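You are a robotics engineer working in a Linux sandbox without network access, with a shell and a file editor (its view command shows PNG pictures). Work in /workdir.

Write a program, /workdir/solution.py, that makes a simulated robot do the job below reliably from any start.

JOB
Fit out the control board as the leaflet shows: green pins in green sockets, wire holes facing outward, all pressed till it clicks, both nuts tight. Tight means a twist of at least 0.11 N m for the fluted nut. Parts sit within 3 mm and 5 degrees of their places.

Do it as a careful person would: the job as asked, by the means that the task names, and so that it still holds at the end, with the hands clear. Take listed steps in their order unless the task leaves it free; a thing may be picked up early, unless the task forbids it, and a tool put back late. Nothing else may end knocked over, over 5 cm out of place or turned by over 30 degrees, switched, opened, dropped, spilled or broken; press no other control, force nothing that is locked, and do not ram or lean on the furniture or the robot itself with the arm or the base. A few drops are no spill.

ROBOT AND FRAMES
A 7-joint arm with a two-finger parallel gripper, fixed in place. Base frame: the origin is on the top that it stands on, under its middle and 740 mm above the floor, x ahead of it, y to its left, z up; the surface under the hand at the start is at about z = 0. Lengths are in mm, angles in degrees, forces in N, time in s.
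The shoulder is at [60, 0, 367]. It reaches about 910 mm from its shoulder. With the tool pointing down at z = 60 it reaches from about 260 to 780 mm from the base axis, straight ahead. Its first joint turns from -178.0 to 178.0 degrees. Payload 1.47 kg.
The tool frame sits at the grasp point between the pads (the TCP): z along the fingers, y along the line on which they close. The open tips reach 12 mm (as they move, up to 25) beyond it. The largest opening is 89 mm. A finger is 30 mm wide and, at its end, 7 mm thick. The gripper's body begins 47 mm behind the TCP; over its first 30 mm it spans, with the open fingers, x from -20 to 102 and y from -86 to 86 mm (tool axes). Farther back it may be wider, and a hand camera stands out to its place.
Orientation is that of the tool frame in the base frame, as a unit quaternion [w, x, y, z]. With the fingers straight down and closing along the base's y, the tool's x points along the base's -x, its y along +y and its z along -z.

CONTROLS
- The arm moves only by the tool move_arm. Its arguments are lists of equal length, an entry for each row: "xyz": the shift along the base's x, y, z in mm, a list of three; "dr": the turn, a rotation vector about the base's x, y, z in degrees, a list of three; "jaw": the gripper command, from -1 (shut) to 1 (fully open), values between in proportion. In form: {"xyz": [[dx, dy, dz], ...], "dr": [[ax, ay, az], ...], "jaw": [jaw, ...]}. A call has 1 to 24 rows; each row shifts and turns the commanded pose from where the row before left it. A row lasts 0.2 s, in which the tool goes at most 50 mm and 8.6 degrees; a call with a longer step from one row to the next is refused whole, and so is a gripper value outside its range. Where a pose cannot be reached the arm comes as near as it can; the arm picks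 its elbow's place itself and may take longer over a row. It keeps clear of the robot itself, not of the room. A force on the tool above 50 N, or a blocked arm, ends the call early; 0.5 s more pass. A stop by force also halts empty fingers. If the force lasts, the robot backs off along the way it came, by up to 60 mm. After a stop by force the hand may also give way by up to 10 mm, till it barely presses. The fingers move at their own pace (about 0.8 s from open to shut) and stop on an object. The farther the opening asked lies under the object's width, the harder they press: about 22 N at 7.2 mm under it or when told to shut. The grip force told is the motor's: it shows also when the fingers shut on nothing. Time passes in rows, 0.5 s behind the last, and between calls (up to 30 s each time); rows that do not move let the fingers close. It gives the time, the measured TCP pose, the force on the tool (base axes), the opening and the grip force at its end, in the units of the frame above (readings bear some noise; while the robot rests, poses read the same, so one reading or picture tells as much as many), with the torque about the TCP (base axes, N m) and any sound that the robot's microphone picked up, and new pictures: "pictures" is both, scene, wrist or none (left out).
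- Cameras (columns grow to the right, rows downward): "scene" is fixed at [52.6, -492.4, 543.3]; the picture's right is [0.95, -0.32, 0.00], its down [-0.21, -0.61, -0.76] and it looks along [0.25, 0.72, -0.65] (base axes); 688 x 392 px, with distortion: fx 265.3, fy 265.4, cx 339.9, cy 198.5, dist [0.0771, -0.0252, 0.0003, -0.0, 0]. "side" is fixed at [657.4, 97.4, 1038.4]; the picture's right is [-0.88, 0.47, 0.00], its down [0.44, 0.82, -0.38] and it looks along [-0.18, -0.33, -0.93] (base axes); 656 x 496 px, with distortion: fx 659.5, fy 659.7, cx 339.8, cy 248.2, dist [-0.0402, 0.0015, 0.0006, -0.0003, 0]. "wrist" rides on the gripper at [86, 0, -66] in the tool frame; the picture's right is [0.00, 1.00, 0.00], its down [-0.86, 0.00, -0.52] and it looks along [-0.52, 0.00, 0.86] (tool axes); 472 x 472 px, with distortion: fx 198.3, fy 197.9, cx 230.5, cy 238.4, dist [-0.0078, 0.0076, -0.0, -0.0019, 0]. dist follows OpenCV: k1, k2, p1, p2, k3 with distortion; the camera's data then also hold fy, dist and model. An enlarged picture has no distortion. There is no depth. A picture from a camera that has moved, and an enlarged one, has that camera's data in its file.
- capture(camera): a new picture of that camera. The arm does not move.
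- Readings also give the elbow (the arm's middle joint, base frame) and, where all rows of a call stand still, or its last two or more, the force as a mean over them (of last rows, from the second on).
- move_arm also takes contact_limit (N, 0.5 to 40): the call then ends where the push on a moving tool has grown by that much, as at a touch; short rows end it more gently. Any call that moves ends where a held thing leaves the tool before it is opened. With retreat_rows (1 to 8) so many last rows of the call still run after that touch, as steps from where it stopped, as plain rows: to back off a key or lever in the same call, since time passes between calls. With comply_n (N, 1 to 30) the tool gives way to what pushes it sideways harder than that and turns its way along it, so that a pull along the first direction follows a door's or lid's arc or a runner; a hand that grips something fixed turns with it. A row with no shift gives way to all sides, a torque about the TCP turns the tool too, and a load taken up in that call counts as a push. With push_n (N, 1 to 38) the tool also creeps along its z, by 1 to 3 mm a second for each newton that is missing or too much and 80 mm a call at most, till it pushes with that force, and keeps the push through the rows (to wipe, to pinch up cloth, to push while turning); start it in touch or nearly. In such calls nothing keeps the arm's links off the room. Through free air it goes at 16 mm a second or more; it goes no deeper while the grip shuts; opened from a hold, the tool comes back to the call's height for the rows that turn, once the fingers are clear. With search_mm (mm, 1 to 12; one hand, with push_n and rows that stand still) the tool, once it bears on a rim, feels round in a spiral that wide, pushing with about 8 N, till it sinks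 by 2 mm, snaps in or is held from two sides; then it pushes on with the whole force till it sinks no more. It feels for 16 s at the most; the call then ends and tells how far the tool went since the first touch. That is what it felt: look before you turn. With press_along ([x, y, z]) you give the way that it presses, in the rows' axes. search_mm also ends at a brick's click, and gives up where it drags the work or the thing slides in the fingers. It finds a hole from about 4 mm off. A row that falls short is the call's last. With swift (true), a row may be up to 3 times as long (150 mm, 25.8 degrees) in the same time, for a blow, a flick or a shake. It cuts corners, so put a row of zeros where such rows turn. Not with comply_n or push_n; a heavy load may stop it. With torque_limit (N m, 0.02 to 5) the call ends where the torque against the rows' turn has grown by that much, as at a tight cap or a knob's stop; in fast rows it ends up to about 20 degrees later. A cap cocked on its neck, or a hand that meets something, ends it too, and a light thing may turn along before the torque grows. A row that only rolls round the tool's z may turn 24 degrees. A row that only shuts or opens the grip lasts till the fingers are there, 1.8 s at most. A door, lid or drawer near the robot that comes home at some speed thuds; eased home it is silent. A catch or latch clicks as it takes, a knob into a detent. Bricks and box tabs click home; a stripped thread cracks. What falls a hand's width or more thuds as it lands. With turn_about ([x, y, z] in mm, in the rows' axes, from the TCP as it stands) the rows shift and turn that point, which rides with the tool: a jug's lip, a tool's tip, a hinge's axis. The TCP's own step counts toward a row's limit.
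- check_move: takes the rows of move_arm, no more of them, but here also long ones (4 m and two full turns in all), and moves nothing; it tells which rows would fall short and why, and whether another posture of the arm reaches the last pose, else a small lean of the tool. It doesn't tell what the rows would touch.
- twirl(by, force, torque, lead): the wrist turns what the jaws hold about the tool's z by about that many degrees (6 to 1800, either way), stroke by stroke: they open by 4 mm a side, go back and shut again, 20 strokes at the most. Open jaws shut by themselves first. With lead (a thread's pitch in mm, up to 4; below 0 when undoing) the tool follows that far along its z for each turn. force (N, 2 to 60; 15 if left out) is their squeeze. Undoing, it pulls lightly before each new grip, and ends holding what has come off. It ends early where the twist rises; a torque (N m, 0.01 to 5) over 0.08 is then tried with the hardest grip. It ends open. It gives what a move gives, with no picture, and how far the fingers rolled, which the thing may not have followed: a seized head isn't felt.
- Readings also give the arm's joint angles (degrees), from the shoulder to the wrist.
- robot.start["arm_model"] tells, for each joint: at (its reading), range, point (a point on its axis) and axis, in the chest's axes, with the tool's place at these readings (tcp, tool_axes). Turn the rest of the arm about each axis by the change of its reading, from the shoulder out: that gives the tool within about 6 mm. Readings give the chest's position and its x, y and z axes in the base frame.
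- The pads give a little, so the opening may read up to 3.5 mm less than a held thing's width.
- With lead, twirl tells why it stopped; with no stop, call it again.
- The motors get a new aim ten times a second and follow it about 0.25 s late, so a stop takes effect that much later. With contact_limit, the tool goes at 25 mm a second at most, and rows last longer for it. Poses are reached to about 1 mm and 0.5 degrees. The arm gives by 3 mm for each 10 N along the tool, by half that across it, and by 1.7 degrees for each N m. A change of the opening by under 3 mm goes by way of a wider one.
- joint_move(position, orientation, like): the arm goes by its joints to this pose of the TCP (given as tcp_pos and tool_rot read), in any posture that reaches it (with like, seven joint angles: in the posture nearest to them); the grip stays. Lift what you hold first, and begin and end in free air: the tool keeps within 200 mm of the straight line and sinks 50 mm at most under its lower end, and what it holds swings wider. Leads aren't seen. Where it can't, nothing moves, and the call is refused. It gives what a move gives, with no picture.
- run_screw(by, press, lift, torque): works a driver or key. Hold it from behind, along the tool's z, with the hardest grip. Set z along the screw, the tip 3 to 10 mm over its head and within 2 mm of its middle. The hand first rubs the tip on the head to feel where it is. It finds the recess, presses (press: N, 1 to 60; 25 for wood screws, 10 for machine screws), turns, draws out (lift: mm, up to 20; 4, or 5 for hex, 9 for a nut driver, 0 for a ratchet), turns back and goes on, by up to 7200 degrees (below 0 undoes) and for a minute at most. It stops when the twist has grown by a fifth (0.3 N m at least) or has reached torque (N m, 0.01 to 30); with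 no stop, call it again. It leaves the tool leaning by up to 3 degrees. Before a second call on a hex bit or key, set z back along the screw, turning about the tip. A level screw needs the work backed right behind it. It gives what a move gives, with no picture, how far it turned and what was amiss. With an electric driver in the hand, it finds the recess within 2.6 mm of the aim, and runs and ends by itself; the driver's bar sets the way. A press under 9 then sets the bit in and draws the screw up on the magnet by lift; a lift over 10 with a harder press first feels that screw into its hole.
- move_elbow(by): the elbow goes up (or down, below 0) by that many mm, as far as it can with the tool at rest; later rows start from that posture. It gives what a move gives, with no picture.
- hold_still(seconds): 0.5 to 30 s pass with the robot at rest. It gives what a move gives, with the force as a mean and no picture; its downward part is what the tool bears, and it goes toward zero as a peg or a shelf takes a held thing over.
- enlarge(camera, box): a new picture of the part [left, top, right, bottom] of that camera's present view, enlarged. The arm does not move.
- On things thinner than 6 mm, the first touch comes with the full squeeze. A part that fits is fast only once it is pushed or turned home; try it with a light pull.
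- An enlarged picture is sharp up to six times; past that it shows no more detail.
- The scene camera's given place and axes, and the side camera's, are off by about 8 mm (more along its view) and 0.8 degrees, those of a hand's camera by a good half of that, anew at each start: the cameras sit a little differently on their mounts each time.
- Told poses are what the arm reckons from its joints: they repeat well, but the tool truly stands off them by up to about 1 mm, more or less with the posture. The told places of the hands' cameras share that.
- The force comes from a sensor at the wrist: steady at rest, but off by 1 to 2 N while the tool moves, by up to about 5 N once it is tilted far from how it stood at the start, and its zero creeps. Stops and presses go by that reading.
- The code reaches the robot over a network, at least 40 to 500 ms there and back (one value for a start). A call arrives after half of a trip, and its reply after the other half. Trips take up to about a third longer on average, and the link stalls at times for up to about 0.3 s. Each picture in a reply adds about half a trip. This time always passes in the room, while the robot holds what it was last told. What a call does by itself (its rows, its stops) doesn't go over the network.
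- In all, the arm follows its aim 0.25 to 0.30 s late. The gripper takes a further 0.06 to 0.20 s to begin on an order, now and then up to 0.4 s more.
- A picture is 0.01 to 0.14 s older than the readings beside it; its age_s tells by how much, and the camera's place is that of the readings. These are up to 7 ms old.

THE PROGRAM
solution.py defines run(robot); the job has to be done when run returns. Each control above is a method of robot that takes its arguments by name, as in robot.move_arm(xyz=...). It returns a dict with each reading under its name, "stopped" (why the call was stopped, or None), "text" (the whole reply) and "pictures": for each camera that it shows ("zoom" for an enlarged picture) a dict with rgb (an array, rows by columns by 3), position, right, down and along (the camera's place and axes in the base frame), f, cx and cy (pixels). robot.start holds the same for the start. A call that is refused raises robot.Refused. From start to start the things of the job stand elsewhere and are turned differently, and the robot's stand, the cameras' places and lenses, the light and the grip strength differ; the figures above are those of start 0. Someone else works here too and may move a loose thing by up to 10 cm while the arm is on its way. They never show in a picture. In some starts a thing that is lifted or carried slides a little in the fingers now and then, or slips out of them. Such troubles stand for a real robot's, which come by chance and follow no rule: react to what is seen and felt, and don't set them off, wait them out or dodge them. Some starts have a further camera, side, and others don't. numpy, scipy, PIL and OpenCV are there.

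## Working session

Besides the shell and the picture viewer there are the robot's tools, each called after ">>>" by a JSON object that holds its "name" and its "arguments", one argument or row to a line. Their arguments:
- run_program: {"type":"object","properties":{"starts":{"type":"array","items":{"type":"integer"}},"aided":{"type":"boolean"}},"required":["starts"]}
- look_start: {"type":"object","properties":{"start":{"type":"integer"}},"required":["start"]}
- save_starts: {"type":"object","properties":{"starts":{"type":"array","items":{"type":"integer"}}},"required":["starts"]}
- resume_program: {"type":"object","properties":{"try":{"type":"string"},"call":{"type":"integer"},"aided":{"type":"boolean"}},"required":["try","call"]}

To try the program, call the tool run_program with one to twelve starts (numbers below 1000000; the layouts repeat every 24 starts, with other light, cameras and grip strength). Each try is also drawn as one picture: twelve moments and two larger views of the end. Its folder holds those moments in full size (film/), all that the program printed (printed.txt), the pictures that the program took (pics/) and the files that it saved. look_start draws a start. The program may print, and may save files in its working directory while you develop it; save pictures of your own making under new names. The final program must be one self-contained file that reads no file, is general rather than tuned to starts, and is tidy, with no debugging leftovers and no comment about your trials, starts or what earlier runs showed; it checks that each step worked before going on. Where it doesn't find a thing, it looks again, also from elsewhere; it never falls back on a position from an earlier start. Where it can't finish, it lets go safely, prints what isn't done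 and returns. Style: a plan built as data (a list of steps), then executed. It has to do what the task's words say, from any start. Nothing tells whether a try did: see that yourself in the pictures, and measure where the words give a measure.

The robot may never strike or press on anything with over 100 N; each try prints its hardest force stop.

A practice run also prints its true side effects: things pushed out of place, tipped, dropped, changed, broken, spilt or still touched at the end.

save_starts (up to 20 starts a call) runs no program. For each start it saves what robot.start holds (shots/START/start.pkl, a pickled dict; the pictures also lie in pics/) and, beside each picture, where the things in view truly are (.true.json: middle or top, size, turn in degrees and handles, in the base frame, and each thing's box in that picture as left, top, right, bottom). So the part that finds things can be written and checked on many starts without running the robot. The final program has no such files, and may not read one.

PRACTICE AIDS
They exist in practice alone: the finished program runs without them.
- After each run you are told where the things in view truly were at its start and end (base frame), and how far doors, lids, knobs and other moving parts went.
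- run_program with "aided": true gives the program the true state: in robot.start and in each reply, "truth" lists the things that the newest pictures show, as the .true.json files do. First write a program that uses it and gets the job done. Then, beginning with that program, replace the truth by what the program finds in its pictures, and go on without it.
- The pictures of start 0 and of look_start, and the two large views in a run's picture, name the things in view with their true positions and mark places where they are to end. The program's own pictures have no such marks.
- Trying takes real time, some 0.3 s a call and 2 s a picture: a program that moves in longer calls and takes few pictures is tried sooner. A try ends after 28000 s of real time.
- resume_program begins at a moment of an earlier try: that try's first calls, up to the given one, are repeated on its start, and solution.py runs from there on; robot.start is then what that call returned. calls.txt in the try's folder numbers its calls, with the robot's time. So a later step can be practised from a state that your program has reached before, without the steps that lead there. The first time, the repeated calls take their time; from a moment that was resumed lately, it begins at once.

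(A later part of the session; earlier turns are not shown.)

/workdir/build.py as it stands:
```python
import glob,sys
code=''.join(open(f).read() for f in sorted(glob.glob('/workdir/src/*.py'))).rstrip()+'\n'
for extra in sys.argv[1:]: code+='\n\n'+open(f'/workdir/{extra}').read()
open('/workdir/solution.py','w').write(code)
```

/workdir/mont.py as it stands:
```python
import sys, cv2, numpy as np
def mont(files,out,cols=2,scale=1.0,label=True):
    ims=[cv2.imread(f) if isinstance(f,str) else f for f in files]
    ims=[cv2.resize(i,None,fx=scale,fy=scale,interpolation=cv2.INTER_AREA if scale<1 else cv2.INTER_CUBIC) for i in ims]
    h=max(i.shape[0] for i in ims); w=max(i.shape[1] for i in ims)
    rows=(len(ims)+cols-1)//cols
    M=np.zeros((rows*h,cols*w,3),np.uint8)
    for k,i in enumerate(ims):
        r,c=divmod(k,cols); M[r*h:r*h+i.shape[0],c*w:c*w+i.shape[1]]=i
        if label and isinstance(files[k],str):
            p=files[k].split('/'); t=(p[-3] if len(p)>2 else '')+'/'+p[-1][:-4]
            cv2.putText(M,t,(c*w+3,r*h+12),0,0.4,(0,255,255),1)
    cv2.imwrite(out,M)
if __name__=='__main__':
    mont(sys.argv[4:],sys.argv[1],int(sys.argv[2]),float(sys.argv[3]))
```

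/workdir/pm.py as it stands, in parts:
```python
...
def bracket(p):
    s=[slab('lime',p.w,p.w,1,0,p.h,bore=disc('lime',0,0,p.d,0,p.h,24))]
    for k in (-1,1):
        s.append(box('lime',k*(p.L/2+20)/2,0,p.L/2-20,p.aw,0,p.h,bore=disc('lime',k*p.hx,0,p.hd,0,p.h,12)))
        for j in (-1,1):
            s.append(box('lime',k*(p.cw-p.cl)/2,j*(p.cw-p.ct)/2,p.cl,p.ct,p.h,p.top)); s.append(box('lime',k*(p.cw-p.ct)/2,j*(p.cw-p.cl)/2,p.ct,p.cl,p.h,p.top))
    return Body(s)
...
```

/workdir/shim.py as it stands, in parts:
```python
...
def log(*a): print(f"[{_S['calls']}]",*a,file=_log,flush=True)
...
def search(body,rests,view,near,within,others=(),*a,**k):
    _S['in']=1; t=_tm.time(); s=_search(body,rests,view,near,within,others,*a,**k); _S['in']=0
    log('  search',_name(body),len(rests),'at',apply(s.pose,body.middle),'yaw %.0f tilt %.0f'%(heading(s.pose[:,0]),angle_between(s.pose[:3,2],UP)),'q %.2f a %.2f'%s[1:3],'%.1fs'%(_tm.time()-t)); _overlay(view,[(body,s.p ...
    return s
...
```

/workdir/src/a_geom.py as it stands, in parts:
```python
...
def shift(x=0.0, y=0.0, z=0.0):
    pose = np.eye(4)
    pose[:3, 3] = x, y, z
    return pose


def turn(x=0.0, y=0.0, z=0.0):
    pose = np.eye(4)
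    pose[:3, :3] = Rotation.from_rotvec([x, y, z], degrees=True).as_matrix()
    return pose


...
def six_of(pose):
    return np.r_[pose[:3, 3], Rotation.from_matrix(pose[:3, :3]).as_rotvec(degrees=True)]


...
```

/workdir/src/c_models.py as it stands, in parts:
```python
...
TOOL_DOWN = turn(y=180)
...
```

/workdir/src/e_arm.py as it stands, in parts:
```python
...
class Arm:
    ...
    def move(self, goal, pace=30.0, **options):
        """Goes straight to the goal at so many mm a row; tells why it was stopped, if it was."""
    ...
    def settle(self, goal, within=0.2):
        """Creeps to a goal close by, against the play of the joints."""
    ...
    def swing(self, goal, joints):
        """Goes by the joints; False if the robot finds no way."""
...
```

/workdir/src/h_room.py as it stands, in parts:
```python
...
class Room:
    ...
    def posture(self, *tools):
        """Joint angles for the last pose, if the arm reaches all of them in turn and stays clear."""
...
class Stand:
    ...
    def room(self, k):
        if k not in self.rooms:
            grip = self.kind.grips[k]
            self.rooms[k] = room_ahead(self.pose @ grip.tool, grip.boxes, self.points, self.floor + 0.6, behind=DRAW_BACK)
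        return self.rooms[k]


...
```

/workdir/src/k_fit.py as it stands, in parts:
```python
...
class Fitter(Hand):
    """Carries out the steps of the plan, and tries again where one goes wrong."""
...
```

```bash
cd /workdir; cat > lg.py <<'E'
import sys,re
L=open(f'runs/{sys.argv[1]}/log.txt').read().split('\n'); a,b=int(sys.argv[2]),int(sys.argv[3]); brief=len(sys.argv)>4
n=0
for l in L:
    m=re.match(r'\[(\d+)\]',l)
    if m: n=int(m[1])
    if a<=n<=b:
        if re.search(r"move_arm (1 |2 \{'contact_limit': 4\}) ?t .* j\s*$",l) and (brief or 'contact' in l): continue
        if brief and re.search(r"(move_arm|joint_move) .* j\s*(\[.*\])?\s*$",l): continue
        l=re.sub(r"\{'contact_limit': ([\d.]+)\}",r"c\1",l).replace('move_arm','m').replace('joint_move','J').replace(', ',' ')
        print(re.sub(r' +',' ',l)[:int(__import__('os').environ.get('W',170))])
E
python3 lg.py 015_start1 0 60; python3 mont.py tmp/a.png 4 0.7 $(ls runs/015_start1/v00[0-4]*.jpg | head -8)
```

```text
[1] m 5 t 1.6 [366.6 -270.0 379.9] F [0.2 0.0 0.2] w 88.8 0.0 j 
[2] J t 5.1 [506.9 -52.5 345.0] F [-0.8 -0.5 0.6] w 88.8 0.0 j [ -7 -20 0 144 0 32 0] 
[3] m 1 t 6.0 [506.8 -52.4 344.8] F [-0.7 -0.4 0.6] w 88.8 0.1 j 
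[3] ===== fuse in 15A
[3] -- choose fuse in 15A: at [362.83 -20.87 3. ] lean 50/34 w 18.8 area 19 0s
[4] J t 10.2 [426.2 -45.3 92.9] F [-0.2 0.1 -0.7] w 88.8 0.1 j [ -24 45 15 100 -1 85 -168] 
[5] m 1 t 11.0 [426.3 -45.3 92.9] F [-0.2 0.0 -0.7] w 88.8 0.0 j 
[6] m 1 t 12.4 [426.2 -45.3 92.8] F [-0.2 0.1 -0.7] w 25.6 0.1 j 
[7] sight BLUE_FUSE d [-0.35 0.31 0.02] [0.01 0. 0.36] q 0.73 a 0.82
[8] m 13 c4 t 15.9 [396.3 -32.9 46.3] F [0.0 0.1 -0.5] w 25.6 0.0 j 
[14] sight BLUE_FUSE d [-0.37 0.07 0.04] [0.01 0. 0.25] q 0.76 a 0.83
[15] m 7 c4 t 23.2 [375.0 -25.4 31.4] F [-0.1 0.0 -0.7] w 25.6 0.0 j 
[21] m 9 c2.5 t 30.3 [375.3 -25.0 27.8] F [0.0 0.1 -0.2] w 25.6 0.0 j stopped in row 7: the force on the tool changed by as much a {'stopped in row 7': "the force on the 
[22] m 2 t 31.4 [375.3 -25.0 27.8] F [-0.1 0.1 -0.5] w 25.6 0.0 j 
[23] m 1 t 32.6 [375.4 -25.0 27.9] F [0.0 0.2 -0.4] w 18.8 21.0 j 
[24] sight BLUE_FUSE d [0.26 0.36 0. ] [0. 0. 0.17] q 0.73 a 0.20
[24] sight BLUE_FUSE d [0. 0. 0.12] [0.02 0.19 0.01] q 0.73 a 0.20
[25] m 4 t 34.3 [375.7 -25.3 47.8] F [-0.1 0.2 -1.1] w 18.8 20.9 j 
[26] m 6 t 36.1 [424.7 -43.7 93.3] F [-0.2 0.1 -1.1] w 18.8 21.1 j 
[26] -- pick_up vs plan [-0.34 0.47 -0.24 0.13 0.13 -0.11] bias [ 0.09 0. -0.08] 14s
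[27] J t 40.7 [547.1 -273.7 124.1] F [0.4 0.8 -0.3] w 18.8 20.9 j [-20 62 -8 57 -6 94 -22] 
[28] m 1 t 41.5 [547.3 -273.4 124.3] F [0.2 0.7 -0.4] w 18.8 20.6 j 
[29] sight BLUE_FUSE d [-0.08 0.56 1.06] [0.21 0.31 0.01] q 0.45 a -0.56
[29] sight BLUE_FUSE d [-0.06 0.57 1.07] [0.21 0.56 0. ] q 0.45 a -0.56
[29] sight BLUE_FUSE d [-2.24 0.63 0.81] [-0.46 -9.73 0.05] q 0.48 a -0.56
[29] sight BLUE_FUSE d [-1.38 0.63 0.76] [0.77 7.25 0.12] q 0.44 a -0.55
[29] sight BLUE_FUSE d [-0.98 0.35 1.43] [ 0.26 3.78 -0.08] q 0.45 a -0.55
[29] sight BLUE_FUSE d [2.35 0.24 1.17] [0.66 9.92 0.06] q 0.36 a -0.56
[29] sight BLUE_FUSE d [-0.2 0.32 -2.41] [-0.06 2.06 0.01] q 0.15 a -0.80
[29] sight BLUE_FUSE d [-0.91 0.42 1.26] [0.16 1.42 0.01] q 0.14 a -0.67
[29] sight BLUE_FUSE d [0.16 0.26 3.9 ] [ 0.14 3.9 -0. ] q 0.39 a -0.56
[29] sight BLUE_FUSE d [-0.04 0.22 0.14] [ 0.16 2.38 -0.01] q 0.12 a -0.71
[29] sight BLUE_FUSE d [0.05 0.36 1.44] [ 0.12 -1.58 0.1 ] q 0.16 a -0.66
[29] sight BLUE_FUSE d [-0.71 0.33 0.31] [-0.1 -0.4 0.04] q 0.14 a -0.81
[29] sight BLUE_FUSE d [-0.53 0.28 0.73] [-0.01 0.22 0.03] q 0.14 a -0.79
[29] sight BLUE_FUSE d [-0.61 0.4 0.06] [-0.21 0.05 -0.01] q 0.16 a -0.81
[29] sight BLUE_FUSE d [-0.65 0.22 0.8 ] [0.09 1.03 0.03] q 0.14 a -0.79
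[29] sight BLUE_FUSE d [ 0.24 0.34 -1.99] [-0.17 0.82 -0.09] q 0.15 a -0.87
[29] !! line_up TROUBLE the blue fuse can't be made out in the fingers
[29] !! attempt TROUBLE the blue fuse can't be made out in the fingers
[30] m 8 t 45.4 [547.3 -273.1 184.8] F [0.3 0.7 -0.4] w 18.8 21.2 j 
[31] J t 49.9 [425.3 -44.6 92.5] F [-0.2 0.2 -0.9] w 18.8 20.9 j [ -24 45 15 100 -2 85 -168] 
[32] m 1 t 50.7 [425.6 -44.7 92.7] F [-0.2 0.0 -0.9] w 18.8 21.6 j 
[33] sight BLUE_FUSE d [-0.24 0.12 -0.34] [-0.01 0.17 0.15] q 0.78 a -0.16
[33] sight BLUE_FUSE d [-0.24 0.12 -0.37] [0.02 0.26 0.15] q 0.78 a -0.16
[33] sight BLUE_FUSE d [-0.2 0.09 -0.03] [ 4.76 12.88 0.11] q 0.78 a -0.16
[33] sight BLUE_FUSE d [-0.36 0.16 -1.5 ] [-2.48 -6.7 0.12] q 0.77 a -0.17
[33] sight BLUE_FUSE d [ 0.18 -0.12 -1.15] [-1.44 -3.7 0.09] q 0.62 a -0.23
[33] sight BLUE_FUSE d [-0.31 0.15 0.07] [-3.64 -9.74 0.12] q 0.65 a -0.17
[33] sight BLUE_FUSE d [-0.26 0.14 2.3 ] [0.24 0.89 0.22] q 0.78 a -0.16
[33] sight BLUE_FUSE d [-0.21 0.11 2.72] [ 4.8 13.09 0.17] q 0.77 a -0.16
[33] sight BLUE_FUSE d [-0.37 0.16 1.36] [-2.44 -6.57 0.1 ] q 0.76 a -0.17
[33] sight BLUE_FUSE d [ 0. -0.03 -0.96] [-0.06 0.56 0.18] q 0.63 a -0.24
[33] sight BLUE_FUSE d [-0.37 0.15 1.94] [ -4.6 -12.19 0.05] q 0.68 a -0.18
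[33] sight BLUE_FUSE d [-0.29 0.16 4.99] [0.44 1.4 0.27] q 0.77 a -0.16
[33] sight BLUE_FUSE d [-0.23 0.13 5.35] [ 5.01 13.73 0.23] q 0.77 a -0.16
[33] sight BLUE_FUSE d [-0.38 0.16 4.22] [-2.4 -6.46 0.09] q 0.75 a -0.17
[33] sight BLUE_FUSE d [-0.09 -0.02 0.87] [0.92 2.75 0.13] q 0.65 a -0.23
[33] sight BLUE_FUSE d [-0.42 0.13 3.75] [ -5.06 -13.18 -0.07] q 0.68 a -0.19
[33] !! set_down TROUBLE the blue fuse can't be made out in the fingers
[33] !! choose TROUBLE no way was found to take a blue fuse
[33] !! attempt TROUBLE no way was found to take a blue fuse
[34] m 7 t 54.2 [424.9 -45.1 152.9] F [-0.2 0.3 -1.1] w 18.8 20.9 j 
[35] J t 55.1 [425.5 -44.7 92.5] F [-0.4 -0.1 -0.9] w 18.8 20.9 j [ -25 45 16 100 -2 85 -167] 
[36] m 1 t 56.0 [425.4 -44.9 92.8] F [0.0 0.3 -0.8] w 18.8 20.9 j 
[37] sight BLUE_FUSE d [-0.23 0.1 -0.12] [-0.14 -0.23 0.11] q 0.78 a -0.16
[37] sight BLUE_FUSE d [-0.23 0.1 -0.08] [-0.18 -0.33 0.1 ] q 0.77 a -0.16
[37] sight BLUE_FUSE d [-0.2 0.08 0.12] [ 4.74 12.81 0.09] q 0.77 a -0.16
[37] sight BLUE_FUSE d [-0.37 0.15 -1.48] [-2.34 -6.29 0.1 ] q 0.77 a -0.18
[37] sight BLUE_FUSE d [ 0.18 -0.12 -0.89] [-1.43 -3.71 0.08] q 0.63 a -0.24
[37] sight BLUE_FUSE d [-0.33 0.14 -0.26] [ -3.93 -10.55 0.12] q 0.69 a -0.18
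[37] sight BLUE_FUSE d [-0.25 0.11 2.61] [0.01 0.2 0.14] q 0.78 a -0.16
[37] sight BLUE_FUSE d [-0.21 0.09 2.98] [ 4.72 12.78 0.11] q 0.79 a -0.16
[37] sight BLUE_FUSE d [-0.38 0.15 1.37] [-2.32 -6.22 0.1 ] q 0.77 a -0.18
[37] sight BLUE_FUSE d [ 0. -0.03 -0.59] [-0.1 0.38 0.16] q 0.64 a -0.24
[37] sight BLUE_FUSE d [-0.36 0.14 2.13] [ -4.51 -12.02 0.1 ] q 0.70 a -0.18
[37] sight BLUE_FUSE d [-0.29 0.14 5.19] [0.27 0.96 0.23] q 0.79 a -0.17
[37] sight BLUE_FUSE d [-0.23 0.1 5.67] [ 4.88 13.26 0.16] q 0.77 a -0.16
[37] sight BLUE_FUSE d [-0.38 0.15 4.22] [-2.3 -6.17 0.09] q 0.77 a -0.18
[37] sight BLUE_FUSE d [-0.09 -0.02 1.14] [0.93 2.76 0.12] q 0.65 a -0.24
[37] sight BLUE_FUSE d [-0.44 0.13 3.57] [ -4.84 -12.58 -0.08] q 0.69 a -0.19
[37] !! set_down TROUBLE the blue fuse can't be made out in the fingers
[37] ===== fuse in 10A
[37] -- choose fuse in 10A: at [ 543.56 -171.62 3. ] lean 0/0 w 18.8 area 36 STAGE 8s
[38] J t 71.5 [542.7 -175.4 116.1] F [0.1 0.2 -0.1] w 18.8 20.6 j [-19 27 -1 118 0 34 86] 
[39] m 1 t 72.3 [542.7 -175.0 116.0] F [0.0 0.1 0.0] w 18.8 20.9 j 
[40] m 1 t 73.3 [542.6 -175.0 115.9] F [-0.1 0.1 0.0] w 26.0 0.0 j 
[41] sight RED_FUSE d [-0.94 -2. 0. ] [ 0. -0.02 5.89] q 0.79 a 0.90
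[42] m 14 c4 t 76.9 [542.3 -177.6 53.3] F [0.0 -0.1 -0.1] w 26.0 0.0 j 
[48] sight RED_FUSE d [-0.04 -0.09 -0.11] [-0.03 0.01 0.6 ] q 0.80 a 0.89
[49] m 7 c4 t 84.3 [541.6 -177.0 28.8] F [0.1 -0.1 -0.1] w 26.0 0.1 j 
[55] m 9 c2.5 t 91.7 [543.1 -177.2 25.2] F [0.3 0.2 0.5] w 26.0 0.1 j stopped in row 8: the force on the tool changed by as much a {'stopped in row 8': "the force on the 
[56] m 2 t 92.8 [542.9 -177.1 25.2] F [0.2 0.1 0.2] w 26.0 0.0 j 
[57] m 1 t 94.0 [542.7 -177.1 25.3] F [0.1 0.0 0.2] w 19.2 20.0 j 
[58] sight RED_FUSE d [-1.02 0.38 -0. ] [-0. 0. -0.15] q 0.63 a 0.77
[58] sight RED_FUSE d [ 0.5 1.53 -1.7 ] [ 0.45 -0.32 -0.34] q 0.80 a 0.79
[59] m 4 t 95.7 [542.3 -177.2 45.2] F [0.0 0.2 0.1] w 19.2 20.6 j 
[60] m 6 t 97.5 [542.2 -176.4 115.4] F [0.0 0.0 -0.1] w 19.2 20.1 j 
[60] -- pick_up vs plan [-0.04 1.08 -0.7 -0. -0.12 0.15] bias [-1.6 -0.24 1.7 ] 20s
```

View /workdir/tmp/a.png

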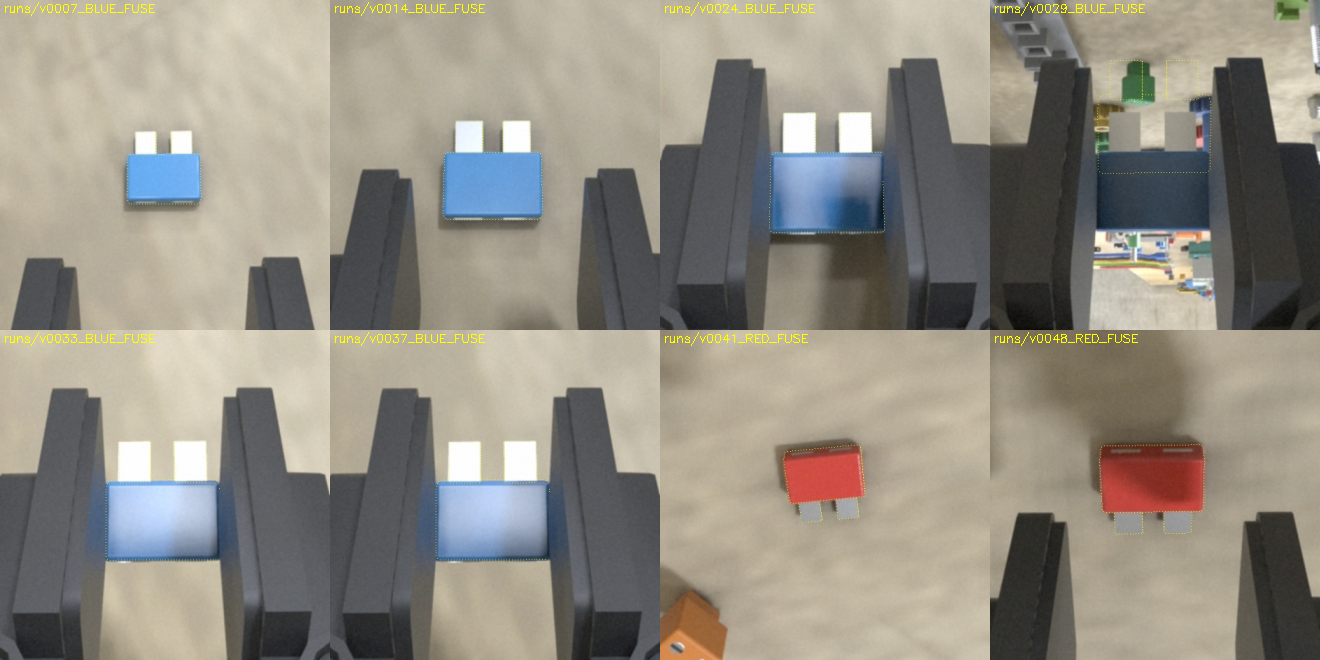

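```bash
cd /workdir; python3 lg.py 015_start1 61 175 b | grep -v "sight RED_FUSE d .* a -" | grep -v "^\[[0-9]*\] search" | cut -c1-150 | head -70
```

```text
[63] sight RED_FUSE d [-1.12 -0.14 0.51] [ 0.18 -0.59 0.23] q 0.60 a 0.74
[63] sight RED_FUSE d [-1.29 -0.13 0.67] [ 0.18 -0.38 0.23] q 0.61 a 0.74
[63] sight RED_FUSE d [-0.1 -0.25 -0.42] [ 0.15 12.74 0.19] q 0.65 a 0.73
[63] sight RED_FUSE d [-2.17 -0.05 1.47] [ 0.17 -14. 0.21] q 0.62 a 0.75
[63] sight RED_FUSE d [ 0.02 -0.14 1.07] [-0.1 0.39 0.17] q 0.27 a 0.45
[63] sight RED_FUSE d [-1.19 -0.05 0.74] [ 0.03 -14.96 -0.11] q 0.61 a 0.85
[63] sight RED_FUSE d [-0.17 -0.24 2.64] [ 0.18 -2.03 0.23] q 0.66 a 0.73
[63] sight RED_FUSE d [ 0.91 -0.35 1.64] [ 0.16 11.27 0.23] q 0.66 a 0.72
[63] sight RED_FUSE d [-1.46 -0.11 3.82] [ 0.18 -14.94 0.25] q 0.63 a 0.74
[63] sight RED_FUSE d [ 0.52 -0.29 2.2 ] [-0.09 0.65 0.17] q 0.28 a 0.52
[63] sight RED_FUSE d [-2.2 -0.04 4.49] [ 0.19 -28.78 0.25] q 0.62 a 0.74
[63] sight RED_FUSE d [ 0.6 -0.42 3.13] [0.04 0.54 0.11] q 0.15 a 0.45
[63] sight RED_FUSE d [ 0.36 -0.39 3.26] [ 0.13 -3.43 0.01] q 0.45 a 0.74
[63] sight RED_FUSE d [-0.19 -0.45 2.15] [0.05 1. 0.02] q 0.11 a 0.20
[63] sight RED_FUSE d [-0.26 -0.33 2.23] [ 0.27 -8.1 0.04] q 0.48 a 0.80
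[76] m 11 c2.5 t 123.4 [576.4 23.1 26.2] F [0.1 0.1 0.4] w 18.8 19.5 j stopped in row 9: the force on the tool changed by as much a {'stopped in row 9
[80] sight RED_FUSE d [-1.19 -0.14 -0.02] [-0. -0.01 -0.4 ] q 0.78 a 0.79
[80] -- set_down 18s
[80] -- choose fuse in 10A: at [577.91 23.96 2.98] lean 60/24 w 18.8 area 14 7s
[86] sight RED_FUSE d [ 0.67 -0.74 0.01] [-0.01 -0. 0.04] q 0.75 a 0.84
[93] sight RED_FUSE d [0.04 0.22 0. ] [-0. -0.01 0.05] q 0.77 a 0.85
[100] m 8 c2.5 t 161.2 [558.9 23.7 25.5] F [-2.2 -1.2 1.6] w 26.0 0.1 j stopped in row 8: the force on the tool changed by as much a {'stopped in row 
[103] sight RED_FUSE d [0.2 0.21 0. ] [ 0. -0. -0.19] q 0.72 a 0.88
[103] sight RED_FUSE d [ 0.02 0. -0.06] [-0. -0.65 -0.04] q 0.72 a 0.89
[105] -- pick_up vs plan [ 0.62 -0.28 -0.17 -0.16 -0.09 0.09] bias [-0.04 -0. 0.05] 17s
[108] J REFUSED it found no way there; nothing moved
[108] !! attempt TROUBLE no clear way was found
[112] sight RED_FUSE d [-0.52 0.21 0.42] [-0.03 0.01 -0.09] q 0.53 a 0.89
[112] sight RED_FUSE d [ 0.15 0.2 -1.1 ] [-0.07 -9.3 -0.04] q 0.63 a 0.89
[112] sight RED_FUSE d [-0.19 0.29 -1.69] [ 0.04 8.61 -0.06] q 0.58 a 0.93
[112] sight RED_FUSE d [ 0.21 0.23 -0.65] [-0.01 0.25 -0.06] q 0.64 a 0.88
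[112] sight RED_FUSE d [-0.8 0.14 0.63] [-0.05 -2.8 -0.12] q 0.65 a 0.94
[112] sight RED_FUSE d [ 0.19 0.26 -0.09] [ 0.03 3.27 -0.09] q 0.51 a 0.84
[112] sight RED_FUSE d [ 0.69 0.11 -0.55] [-0.07 -5.43 -0.1 ] q 0.60 a 0.92
[112] sight RED_FUSE d [ 0.45 0.35 -1.05] [ 0.03 5.22 -0.04] q 0.58 a 0.93
[112] sight RED_FUSE d [0.41 0.2 1.6 ] [-0.02 0.22 -0.11] q 0.64 a 0.89
[112] sight RED_FUSE d [-0.4 0.13 2.06] [-0.11 -4.29 -0.14] q 0.60 a 0.94
[112] sight RED_FUSE d [0.53 0.2 1.43] [0.01 4.12 0.05] q 0.48 a 0.86
[112] sight RED_FUSE d [1.07 0.1 0.82] [-0.1 -3.28 -0.09] q 0.59 a 0.91
[112] sight RED_FUSE d [ 1.07 0.07 -0.32] [-0.12 0.21 -0.11] q 0.54 a 0.94
[112] sight RED_FUSE d [0.59 0.17 3.92] [-0.02 0.19 -0.12] q 0.64 a 0.89
[112] sight RED_FUSE d [0.36 0.23 2.19] [-0. -8.79 -0.07] q 0.58 a 0.95
[112] sight RED_FUSE d [0.73 0.15 3.28] [ 0.04 8.13 -0.1 ] q 0.51 a 0.87
[113] m 16 c4 t 178.6 [529.8 22.9 53.9] F [-3.1 -1.5 1.4] w 18.8 27.8 j stopped in row 11: the arm was blocked (hand on something ou {'the wrist leant
[113] !! set_down TROUBLE the hand was stopped: stopped in row 11: the arm was blocked (hand on something outside); the commanded pose is now the meas
[113] !! choose TROUBLE no way was found to take a red fuse
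[113] !! attempt TROUBLE no way was found to take a red fuse
[114] m 8 t 180.8 [529.9 23.9 113.3] F [-3.1 -1.4 1.3] w 18.8 28.0 j {'the wrist leant on something up to 6 N': '' 'stops so far': 1} 
[114] !! set_down TROUBLE the place is out of reach
[114] ===== radio module
[114] -- choose radio module: at [ 724. -287. 7.2] lean 15/15 w 24.9 area 32 0s
[115] J t 182.4 [529.7 23.9 223.0] F [-3.0 -1.6 1.7] w 18.8 27.3 j [ 47 50 -41 156 8 -88 34] {'stops so far': 1} 
[116] m 1 t 183.2 [529.9 23.7 222.9] F [-3.1 -1.6 1.5] w 18.8 27.5 j {'stops so far': 1} 
[117] J REFUSED it found no way there; nothing moved
[117] !! pick_up TROUBLE no clear way was found
[117] !! attempt TROUBLE no clear way was found
[118] m 7 t 185.4 [530.1 23.7 283.0] F [-3.1 -1.5 1.2] w 18.8 28.1 j {'stops so far': 1} 
[118] !! set_down TROUBLE the place is out of reach
[118] -- choose radio module: at [ 724. -287. 7.2] lean 15/15 w 24.9 area 32 0s
[119] J t 190.0 [702.2 -294.5 116.4] F [-0.5 -1.0 0.7] w 18.8 27.8 j [-32 55 7 73 8 42 127] {'stops so far': 1} 
[120] m 1 t 190.8 [702.2 -294.5 116.5] F [-0.5 -0.4 0.1] w 18.8 28.3 j {'stops so far': 1} 
[121] m 1 t 191.8 [702.2 -294.5 116.5] F [-0.6 -0.5 0.1] w 32.0 0.1 j {'stops so far': 1} 
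[122] sight RADIO d [0.35 1.19 0.02] [-0.02 0.01 -0.15] q 0.84 a 0.20
[123] m 14 c4 t 195.5 [712.4 -289.5 54.9] F [-0.3 -0.4 0.1] w 32.0 0.0 j {'stops so far': 1} 
[124] m 2 c4 t 196.5 [712.6 -289.7 55.9] F [-0.6 -0.6 0.1] w 32.0 0.1 j {'stops so far': 1} 
[125] m 2 c4 t 197.6 [712.5 -289.6 55.8] F [-0.8 -0.5 0.0] w 32.0 0.0 j {'stops so far': 1} 
[126] m 2 c4 t 198.6 [713.0 -290.6 55.8] F [-0.6 -0.3 0.1] w 32.0 0.1 j {'stops so far': 1} 
[127] m 2 c4 t 199.6 [713.1 -289.3 55.2] F [-0.7 -0.5 0.1] w 32.0 0.1 j {'stops so far': 1} 
[128] m 2 c4 t 200.6 [712.0 -289.5 56.3] F [-0.4 -0.4 0.0] w 32.0 0.0 j {'stops so far': 1} 
[129] sight RADIO d [-0.63 -0.03 -0.05] [-0.05 -0.01 -0.19] q 0.81 a -0.04
```

```bash
cd /workdir; python3 lg.py 015_start1 8 21 >/dev/null; sed -n '/^\[8\]/,/^\[14\]/p' runs/015_start1/log.txt | cut -c1-100; sed -n '/^\[15\]/,/^\[21\]/p' runs/015_start1/log.txt | cut -c1-100; grep -n "=====" runs/015_start1/log.txt
```

```text
[8] move_arm 13 {'contact_limit': 4} t 15.9 [396.3, -32.9, 46.3] F [0.0, 0.1, -0.5] w 25.6 0.0 j    
[9] move_arm 2 {'contact_limit': 4} t 16.9 [395.5, -33.2, 45.2] F [-0.1, 0.1, -0.5] w 25.6 0.1 j    
[10] move_arm 2 {'contact_limit': 4} t 17.9 [396.3, -34.2, 46.2] F [0.0, 0.0, -0.8] w 25.6 0.0 j    
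[11] move_arm 2 {'contact_limit': 4} t 18.9 [396.3, -33.0, 46.2] F [0.1, 0.1, -0.8] w 25.6 0.0 j    
[12] move_arm 2 {'contact_limit': 4} t 20.0 [395.2, -33.1, 44.8] F [0.0, 0.3, -0.5] w 25.6 0.1 j    
[13] move_arm 2 {'contact_limit': 4} t 21.0 [396.4, -32.6, 45.9] F [0.1, 0.2, -0.7] w 25.6 0.1 j    
[14]   sight BLUE_FUSE d [-0.37  0.07  0.04] [0.01 0.   0.25] q 0.76 a 0.83
[15] move_arm 7 {'contact_limit': 4} t 23.2 [375.0, -25.4, 31.4] F [-0.1, 0.0, -0.7] w 25.6 0.0 j   
[16] move_arm 2 {'contact_limit': 4} t 24.2 [375.6, -26.4, 30.3] F [0.0, 0.1, -0.7] w 25.6 0.0 j    
[17] move_arm 2 {'contact_limit': 4} t 25.3 [375.1, -24.8, 31.1] F [0.0, 0.2, -0.8] w 25.6 0.0 j    
[18] move_arm 2 {'contact_limit': 4} t 26.3 [376.2, -25.7, 30.9] F [-0.1, 0.2, -0.8] w 25.6 0.0 j   
[19] move_arm 2 {'contact_limit': 4} t 27.3 [375.3, -25.9, 31.0] F [0.0, 0.3, -0.8] w 25.6 0.1 j    
[20] move_arm 2 {'contact_limit': 4} t 28.4 [375.2, -25.7, 30.9] F [-0.1, 0.3, -0.8] w 25.6 0.0 j   
[21] move_arm 9 {'contact_limit': 2.5} t 30.3 [375.3, -25.0, 27.8] F [0.0, 0.1, -0.2] w 25.6 0.0 j  
4:[3] ===== fuse in 15A
93:[37] ===== fuse in 10A
213:[114] ===== radio module
238:[130] ===== first spacer
292:[178] ===== second spacer
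359:[224] ===== fan bracket
444:[273] ===== first nut
558:[323] ===== second nut
719:[416] ===== fan
```

```bash
cd /workdir; W=420 python3 lg.py 015_start1 131 460 b | grep -v "search [A-Z]" | grep -v "{'stops so far': 1} *$" | grep -v "^time\|^tcp\|^tool_rot\|^contact_f\|^gripper\|^joint\|^elbow\|^chest" | sed "s/stopped in row \([0-9]*\): the force on the tool changed.*/STOP\1/" | awk '{k=$1 $2 $3; if (k==p && $2=="sight") {c++; if (c>=2) next} else c=0; p=k; print}' | cut -c1-330 | head -100; ls runs/015_start1/film
```

```text
[134] sight SPACER d [-0.83 0.11 -0.02] [-0.07 -0.02 0.26] q 0.64 a 0.92
[141] sight SPACER d [-0.32 -0.2 -0.07] [-0.08 0.03 0.62] q 0.61 a 0.91
[150] sight SPACER d [0.09 0.22 0. ] [-0. -0. 0.01] q 0.41 a 0.75
[150] sight SPACER d [ 1.02 0.15 -0.69] [ 0.07 -0.96 0.02] q 0.51 a 0.78
[152] -- pick_up vs plan [-0.31 0.22 0.05 0. 0.53 -0.01] bias [-1.02 0.14 0.7 ] 14s
[155] sight SPACER d [-0.27 -0.05 -0.03] [ 0.21 -0.01 0. ] q 0.60 a 0.85
[156] sight BOARD d [-0.03 0.02 -0.18] [-0.01 0.03 0.01] q 0.70 a 0.82
[163] sight SPACER d [-0.26 -0.11 0.09] [ 0.17 -0.04 0.01] q 0.60 a 0.80
[164] sight BOARD d [-0.15 0.13 -0.03] [0.01 0.02 0.05] q 0.70 a 0.76
[170] -- line_up home 53.4 12s
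[173] m 21 c5 t 267.4 [577.2 -326.3 54.2] F [-0.8 0.2 0.8] w 14.0 19.7 j STOP17
[177] sight BOARD d [0.26 0.31 0.02] [ 0. 0.03 -0.09] q 0.72 a 0.77
[178] sight SPACER d [0.15 0.18 0.49] [-0.1 -0.49 -0.02] q 0.73 a 0.71
[178] -- attempt DONE first spacer 43s
[178] ===== second spacer
[178] -- choose second spacer: at [ 659.8 -335.53 16.29] lean 0/0 w 14 area 86 0s
[182] sight SPACER d [-0.57 0.27 -0.01] [-0.07 -0. 0.24] q 0.61 a 0.91
[189] sight SPACER d [-0.19 -0.01 -0.04] [-0.09 0.06 0.25] q 0.56 a 0.93
[198] sight SPACER d [ 0.38 0.72 -0. ] [-0. -0.01 0.02] q 0.50 a 0.84
[198] sight SPACER d [ 0.33 -0.43 -0.48] [ 0.5 -1.01 -0. ] q 0.60 a 0.85
[200] -- pick_up vs plan [-0.09 0.81 -0.5 -0. 0.28 -0.02] bias [-0.5 -0.21 0.49] 12s
[203] sight SPACER d [ 0.29 -0.2 -0.67] [-0.36 0.18 -0. ] q 0.64 a 0.88
[204] sight BOARD d [-0.36 0.2 0. ] [-0.1 0.05 0.05] q 0.73 a 0.85
[211] sight SPACER d [-0.02 -0.43 0.08] [-0.35 0.34 0.01] q 0.63 a 0.87
[211] sight SPACER d [-0.03 -0.42 0.09] [-0.35 0.34 0.01] q 0.63 a 0.87
[212] sight BOARD d [-0.25 -0.08 0.45] [-0.12 0. 0.04] q 0.70 a 0.83
[216] -- line_up home 53.50000000000001 15s
[219] m 21 c5 t 338.1 [417.0 -319.5 53.6] F [-0.6 0.1 0.9] w 14.0 18.8 j STOP17
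[223] sight BOARD d [ 0.43 -0.09 0.19] [-0.06 -0. -0.01] q 0.65 a 0.81
[224] sight SPACER d [0.02 0.1 0.03] [ 0.02 -0.36 0. ] q 0.74 a 0.79
[224] -- attempt DONE second spacer 48s
[224] ===== fan bracket
[224] -- choose fan bracket: at [ 337.12 -342.12 6.97] lean 0/0 w 45.8 area 120 0s
[228] sight BRACKET d [-0.77 0.91 -0.03] [ 0.03 -0. -0.29] q 0.55 a 0.98
[235] sight BRACKET d [-0.25 -0.15 -0.04] [ 0.04 -0. 0.17] q 0.57 a 0.98
[242] m 8 c2.5 t 370.4 [336.2 -341.9 22.4] F [-0.6 0.0 0.7] w 52.8 0.0 j STOP8
[245] sight BRACKET d [-0.27 -0.03 -0. ] [ 0.01 0. -0.05] q 0.55 a 0.92
[245] sight BRACKET d [-0.03 -0.18 -0.15] [ 0.34 0.01 -0.04] q 0.57 a 0.92
[247] -- pick_up vs plan [ 0.27 -0.27 -0.92 0. -0.09 0.05] bias [-0.19 -0.02 0.15] 16s
[250] sight BRACKET d [-0.07 0.45 -0.09] [-0.08 -0.11 -0.03] q 0.64 a 0.91
[250] sight BRACKET d [-0.07 0.45 -0.08] [-0.09 -0.13 -0.03] q 0.64 a 0.91
[251] sight BOARD d [ 0.14 -0.14 0.13] [-0.12 -0.03 -0.07] q 0.78 a 0.75
[258] sight BRACKET d [ 0.05 0.07 -0.08] [0.02 0.02 0.23] q 0.69 a 0.89
[259] sight BOARD d [-0.19 0.02 -0.04] [-0.12 -0.04 0.03] q 0.80 a 0.72
[265] -- line_up home 70.5 15s
[266] m 24 c5 t 403.1 [498.2 -323.9 85.1] F [-1.0 0.1 0.4] w 46.0 27.5 j STOP5
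[267] m 4 {'push_n': 5 'search_mm': 3 'press_along': [0 0 -1]} t 406.9 [497.6 -323.3 71.1] F [-0.2 0.3 1.1] w 46.0 27.2 j stopped in row 4: it sank and bears again or is held from t {'the tool went since the first touch': [-0.7 0.6 -13.9] 'stops so far': 1 'stopped in row 4': 'it sank and bears again or is held from two sides; t
mean force: [-1.17 0.34 2.71]
moment: [0.01 0.09 -0.02]
the tool went since the first touch: [-0.7 0.6 -13.9]
stops so far: 1
stopped in row 4: it sank and bears again or is held from two sides; the commanded pose is now the measured one
[268] m 8 c2.5 t 408.1 [497.7 -323.5 71.1] F [-0.3 0.2 0.8] w 46.0 27.7 j STOP3
[272] sight BOARD d [0.03 0.2 0.19] [-0.15 0. -0.05] q 0.67 a 0.51
[273] sight BRACKET d [ 0.04 -0.05 0.23] [ 0.04 0.07 -0.28] q 0.65 a 0.97
[273] -- attempt DONE fan bracket 47s
[273] ===== first nut
[273] -- choose first nut: at [ 220.71 -359.09 6.01] lean 0/0 w 20.7 area 53 0s
[277] sight NUT d [-1.27 -0.05 0. ] [-0.02 -0. -0.29] q 0.75 a 0.86
[284] sight NUT d [-0.19 0.28 -0.05] [-0.02 -0. -0.03] q 0.77 a 0.84
[291] m 9 c2.5 t 440.4 [219.7 -358.8 25.2] F [-0.2 -0.3 0.4] w 27.2 0.1 j STOP8
[294] sight NUT d [-0.67 0.14 -0. ] [-0. -0. -0.29] q 0.74 a 0.80
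[294] sight NUT d [ 0.13 -0.6 -0.62] [0.14 0.03 0.09] q 0.75 a 0.80
[296] -- pick_up vs plan [ 0.33 -0.61 -0.83 -0. -0.13 0.29] bias [-0.61 -0.02 0.62] 16s
[299] sight NUT d [ 0.31 0.77 -0. ] [-0.12 0.26 0.23] q 0.77 a 0.87
[299] sight NUT d [0.29 0.79 0.02] [-0.1 0.26 0.21] q 0.77 a 0.87
[300] sight BOARD d [-0. 0.21 -0.13] [0.01 0.02 0.04] q 0.73 a 0.73
[307] sight NUT d [ 0.15 -0.34 0.14] [ 0.05 -0.08 0.18] q 0.74 a 0.84
[308] sight BOARD d [-0.02 -0.3 -0.06] [-0.02 0.01 0. ] q 0.71 a 0.74
[314] -- line_up home 80.1 20s
[315] m 11 c3 t 471.5 [578.0 -327.7 85.4] F [-0.2 0.2 0.4] w 20.8 28.0 j STOP4
[316] twirl {'by': 900 'force': 15 'torque': 0.15 'lead': 0.8} t 522.0 [578.2 -327.9 84.1] F [0.1 0.0 0.2] w 31.6 0.1 j {'stops so far': 1 'fingers rolled': 900.0 'strokes': 6} time: 522.0
mean force: [0.11 -0.04 0.13]
moment: [-0.01 0.01 -0.02]
stops so far: 1
fingers rolled: 900.0
strokes: 6
[317] twirl {'by': 900 'force': 15 'torque': 0.15 'lead': 0.8} t 573.1 [578.1 -327.4 82.9] F [0.1 0.1 0.1] w 31.6 0.1 j {'stops so far': 1 'fingers rolled': 900.0 'strokes': 6} time: 573.1
mean force: [0.07 -0.21 -0.14]
moment: [-0.01 0.01 -0.02]
stops so far: 1
fingers rolled: 900.0
strokes: 6
[318] twirl {'by': 900 'force': 15 'torque': 0.15 'lead': 0.8} t 616.3 [578.5 -327.6 82.8] F [0.2 0.1 -0.3] w 31.6 0.1 j the twist at the wrist rose to the torque asked for {'stops so far': 1 'fingers rolled': 363.0 'strokes': 5} time: 616.3
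mean force: [0.25 -0.02 -0.29]
moment: [-0.01 0.04 -0.01]
stops so far: 1
fingers rolled: 363.0
strokes: 5
stopped: the twist at the wrist rose to the torque asked for
[322] sight BOARD d [ 0.8 -0.48 -0.38] [-0.02 -0. -0.31] q 0.60 a 0.42
[323] sight NUT d [-0.04 -0.02 0.13] [ 0.11 -0.11 -0.01] q 0.41 a 0.61
[323] -- attempt DONE first nut 151s
[323] ===== second nut
[323] -- choose second nut: at [ 157.42 -204.47 6.02] lean 15/15 w 20.7 area 52 STAGE 0s
[327] sight NUT d [-1.42 0.69 0.02] [ 0. -0. -0.25] q 0.68 a 0.86
[334] sight NUT d [ 0.03 -0.12 0.02] [-0.02 0.01 -0.04] q 0.73 a 0.80
[341] m 8 c2.5 t 645.0 [151.5 -200.5 28.3] F [0.7 -0.4 -0.1] w 27.6 0.1 j STOP8
[344] sight NUT d [0.12 0.35 0. ] [-0. 0. 0.1] q 0.68 a 0.65
[344] sight NUT d [-0.16 0.12 0.38] [-0.23 -0.28 0.09] q 0.66 a 0.64
00_0s.png
01_21s.png
02_72s.png
03_93s.png
04_123s.png
05_185s.png
06_229s.png
07_322s.png
08_407s.png
09_573s.png
10_847s.png
11_936s.png
```

```bash
cd /workdir
W=200 python3 lg.py 015_start1 375 460 b | grep "^\[" | grep -v "{'stops so far': 1} *$" | sed "s/stopped in row \([0-9]*\): the force on the tool changed.*/STOP\1/" | awk '{k=$1 $2 $3; if (k==p && $2=="sight") {c++; if (c>=2) next} else c=0; p=k; print}' | cut -c1-190 | head -50; grep -n "heard" runs/015_start1/log.txt | cut -c1-120; python3 mont.py tmp/a.png 2 1.0 runs/015_start1/film/{05_185s,11_936s}.png
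```

```text
[377] sight NUT d [-0.48 0.05 -0.01] [-0. -0.01 0.12] q 0.79 a 0.88
[384] m 8 c2.5 t 701.8 [293.3 -336.1 25.1] F [0.2 -0.3 0.3] w 27.6 0.1 j STOP8
[387] sight NUT d [-0.13 0.35 -0. ] [-0. -0. 0.19] q 0.73 a 0.83
[387] sight NUT d [ 0.47 -0.55 -0.74] [ 0.08 0.19 -0.14] q 0.75 a 0.84
[389] -- pick_up vs plan [ 0.22 0.14 -1.01 0. -0.06 -0.19] bias [-0.72 -0.01 0.74] 15s
[392] sight NUT d [ 0.23 -0.53 -0.21] [ 0.04 0.16 -0.16] q 0.77 a 0.87
[393] sight BOARD d [-0.24 0.13 0.26] [-0.09 -0.01 0.06] q 0.71 a 0.80
[400] sight NUT d [-0.18 -0.02 0.3 ] [ 0.04 -0.23 -0.09] q 0.73 a 0.76
[401] sight BOARD d [-0.32 0.35 0.61] [-0.07 -0.08 0.01] q 0.69 a 0.78
[407] -- line_up home 80.69999999999999 16s
[408] m 11 c3 t 728.9 [417.7 -319.2 85.7] F [0.1 0.0 -0.7] w 20.8 27.6 j STOP4
[409] twirl {'by': 900 'force': 15 'torque': 0.15 'lead': 0.8} t 787.6 [418.4 -320.0 85.0] F [0.3 -0.8 -0.1] w 31.6 0.1 j {'stops so far': 1 'fingers rolled': 900.0 'strokes': 6} time: 787.6
[410] twirl {'by': 900 'force': 15 'torque': 0.15 'lead': 0.8} t 846.9 [418.5 -320.7 83.4] F [0.7 -0.3 -0.1] w 31.6 0.0 j {'stops so far': 1 'fingers rolled': 900.0 'strokes': 6} time: 846.9
[411] twirl {'by': 900 'force': 15 'torque': 0.15 'lead': 0.8} t 881.4 [418.0 -320.1 82.8] F [0.7 -0.5 -0.2] w 32.0 0.1 j the twist at the wrist rose to the torque asked for {'stops so far':
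[415] sight BOARD d [ 0.18 -0.15 0.1 ] [-0.11 0.01 0.04] q 0.61 a 0.79
[416] sight NUT d [-0.02 -0.11 -0.07] [ 0.08 -0.23 0.03] q 0.39 a 0.73
[416] -- attempt DONE second nut 175s
[416] ===== fan
[416] -- choose fan: at [ 474.57 -138.54 5.52] lean 0/0 w 40 area 56 0s
[420] sight FAN d [-0.71 0.38 -0.19] [-0. 0.05 0.04] q 0.84 a 0.92
[427] sight FAN d [ 0.35 0.13 -0.14] [-0.03 -0.06 -0.06] q 0.86 a 0.93
[432] sight FAN d [-0.28 0.56 -0. ] [-0. -0.02 -0.05] q 0.76 a 0.91
[432] sight FAN d [ 0.42 -0.07 -0.45] [-0.03 -0.58 0.01] q 0.80 a 0.90
[434] -- pick_up vs plan [ 0.13 0.5 0.89 -0. 0.22 0.05] bias [-0.42 0.01 0.46] 10s
[437] sight FAN d [-0.18 -0.2 0.09] [0.14 0.45 0.11] q 0.75 a 0.88
[438] sight BOARD d [-0.42 -0.15 0.13] [-0.07 -0.01 -0.01] q 0.75 a 0.69
[445] sight FAN d [ 0.06 0. -0.06] [-0.04 0.02 -0.14] q 0.73 a 0.84
[446] sight BOARD d [0.02 0.21 0.26] [-0.1 -0.03 -0.03] q 0.71 a 0.64
[452] -- line_up home 86.8 12s
[453] m 17 c9 t 931.2 [497.8 -323.6 86.3] F [1.3 -0.3 0.7] w 40.0 27.2 j STOP12
[457] sight BOARD d [0.34 0.21 0.09] [-0.07 -0.01 0.07] q 0.66 a 0.60
[458] sight FAN d [ 0.24 -0.07 0.25] [-0.06 0.07 0.11] q 0.72 a 0.78
[458] -- attempt DONE fan 29s
760:[453] move_arm 17 {'contact_limit': 9} t 931.2 [497.8, -323.6, 86.3] F [1.3, -0.3, 0.7] w 40.0 27.2 j  stopped in ro
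```

View /workdir/tmp/a.png

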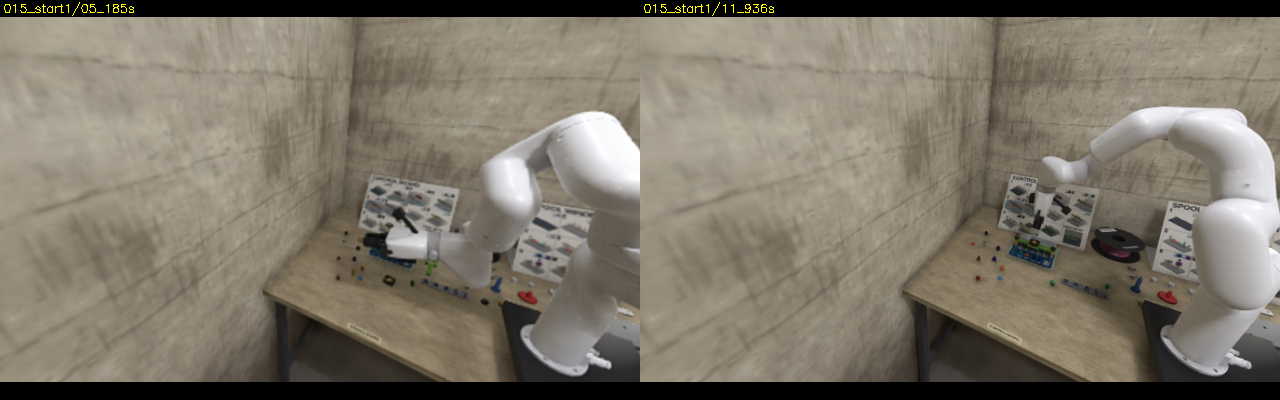

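```bash
cd /workdir; cat > t_x.py <<'E'
def run(robot):
    fitter=Fitter(robot); arm=fitter.arm; room=fitter.room
    np.set_printoptions(precision=1)
    arm.move(shift(z=max(0.0, 380 - arm.pose[2, 3])) @ arm.pose)
    res={}
    for P in (shift(520,-280,150)@turn(z=10)@TOOL_DOWN, shift(420,-300,150)@turn(z=-80)@TOOL_DOWN, shift(480,-250,150)@turn(z=170)@turn(y=-30)@TOOL_DOWN):
        arm.swing(P,room.posture(P))
        for n,(name,gain,rot,rows,opt) in enumerate([('g1',1,1,1,{}),('g1norot',1,0,1,{}),('g.5',.5,0,1,{}),('g.5c',.5,0,1,{'contact_limit':4}),('wait',0,0,3,{}),('g.7w',.7,0,4,{}),('g.3',.3,.3,1,{})]):
            G=shift(*(np.array([[3,2,-30],[-4,3,0]][n%2])))@P
            arm.move(G,pace=8); E=[G[:3,3]-arm.pose[:3,3]]
            for k in range(5):
                e=G[:3,3]-arm.pose[:3,3]; r=six_of(G@inv(arm.pose))[3:]
                arm.rows([gain*e]+[[0,0,0]]*rows,[rot*r]+[[0,0,0]]*rows,**opt); E.append(G[:3,3]-arm.pose[:3,3])
            print(name,' '.join('(%.1f %.1f %.1f)'%tuple(e) for e in E),'rot %.2f'%norm(six_of(G@inv(arm.pose))[3:]),file=_log,flush=True)
E
python3 build.py shim.py t_x.py
```

```text
(no output)
```

>>> {"name": "run_program", "arguments": {
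  "starts": [1]
}}

```text
start 1: the program ran to its end; ended at 172 s after 133 calls; force stops 0; side effects: none; picture: runs/016_start1/film.png
truly, at the start (base frame, mm): control board middle [497.0, -333.0, 31.0], turned 177.0 degrees; tall spacer middle [660.0, -336.0, 16.0], turned 76.0 degrees; tall spacer middle [612.0, -101.0, 16.0], turned -170.0 degrees; fan bracket middle [337.0, -342.0, 7.0], turned -93.0 degrees; axis driver middle [647.0, -267.0, 11.0], turned 148.0 degrees; axis driver middle [741.0, -359.0, 11.0], turned -122.0 degrees; axis driver middle [637.0, -186.0, 11.0], turned 101.0 degrees; extruder driver middle [699.0, -156.0, 11.0], turned 7.0 degrees; extruder driver middle [658.0, -47.0, 11.0], turned -164.0 degrees; radio module middle [724.0, -287.0, 7.0], turned -161.0 degrees; terminal block middle [207.0, -251.0, 12.0], turned -122.0 degrees; terminal block middle [393.0, -160.0, 12.0], turned 118.0 degrees; terminal block middle [588.0, -147.0, 12.0], turned 119.0 degrees; flat fuse middle [363.0, -21.0, 3.0], turned -20.0 degrees; flat fuse middle [544.0, -172.0, 3.0], turned -106.0 degrees; fluted nut middle [156.0, -205.0, 6.0], turned 75.0 degrees
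truly, at the end (base frame, mm): control board middle [497.0, -333.0, 31.0], turned 177.0 degrees; tall spacer middle [660.0, -336.0, 16.0], turned 76.0 degrees; tall spacer middle [612.0, -101.0, 16.0], turned -170.0 degrees; fan bracket middle [337.0, -342.0, 7.0], turned -93.0 degrees; axis driver middle [647.0, -267.0, 11.0], turned 148.0 degrees; axis driver middle [741.0, -359.0, 11.0], turned -122.0 degrees; axis driver middle [637.0, -186.0, 11.0], turned 101.0 degrees; extruder driver middle [699.0, -156.0, 11.0], turned 7.0 degrees; extruder driver middle [658.0, -47.0, 11.0], turned -164.0 degrees; radio module middle [724.0, -287.0, 7.0], turned -161.0 degrees; terminal block middle [207.0, -251.0, 12.0], turned -122.0 degrees; terminal block middle [393.0, -160.0, 12.0], turned 118.0 degrees; terminal block middle [588.0, -147.0, 12.0], turned 119.0 degrees; flat fuse middle [363.0, -21.0, 3.0], turned -20.0 degrees; flat fuse middle [544.0, -172.0, 3.0], turned -106.0 degrees; fluted nut middle [156.0, -205.0, 6.0], turned 75.0 degrees
```

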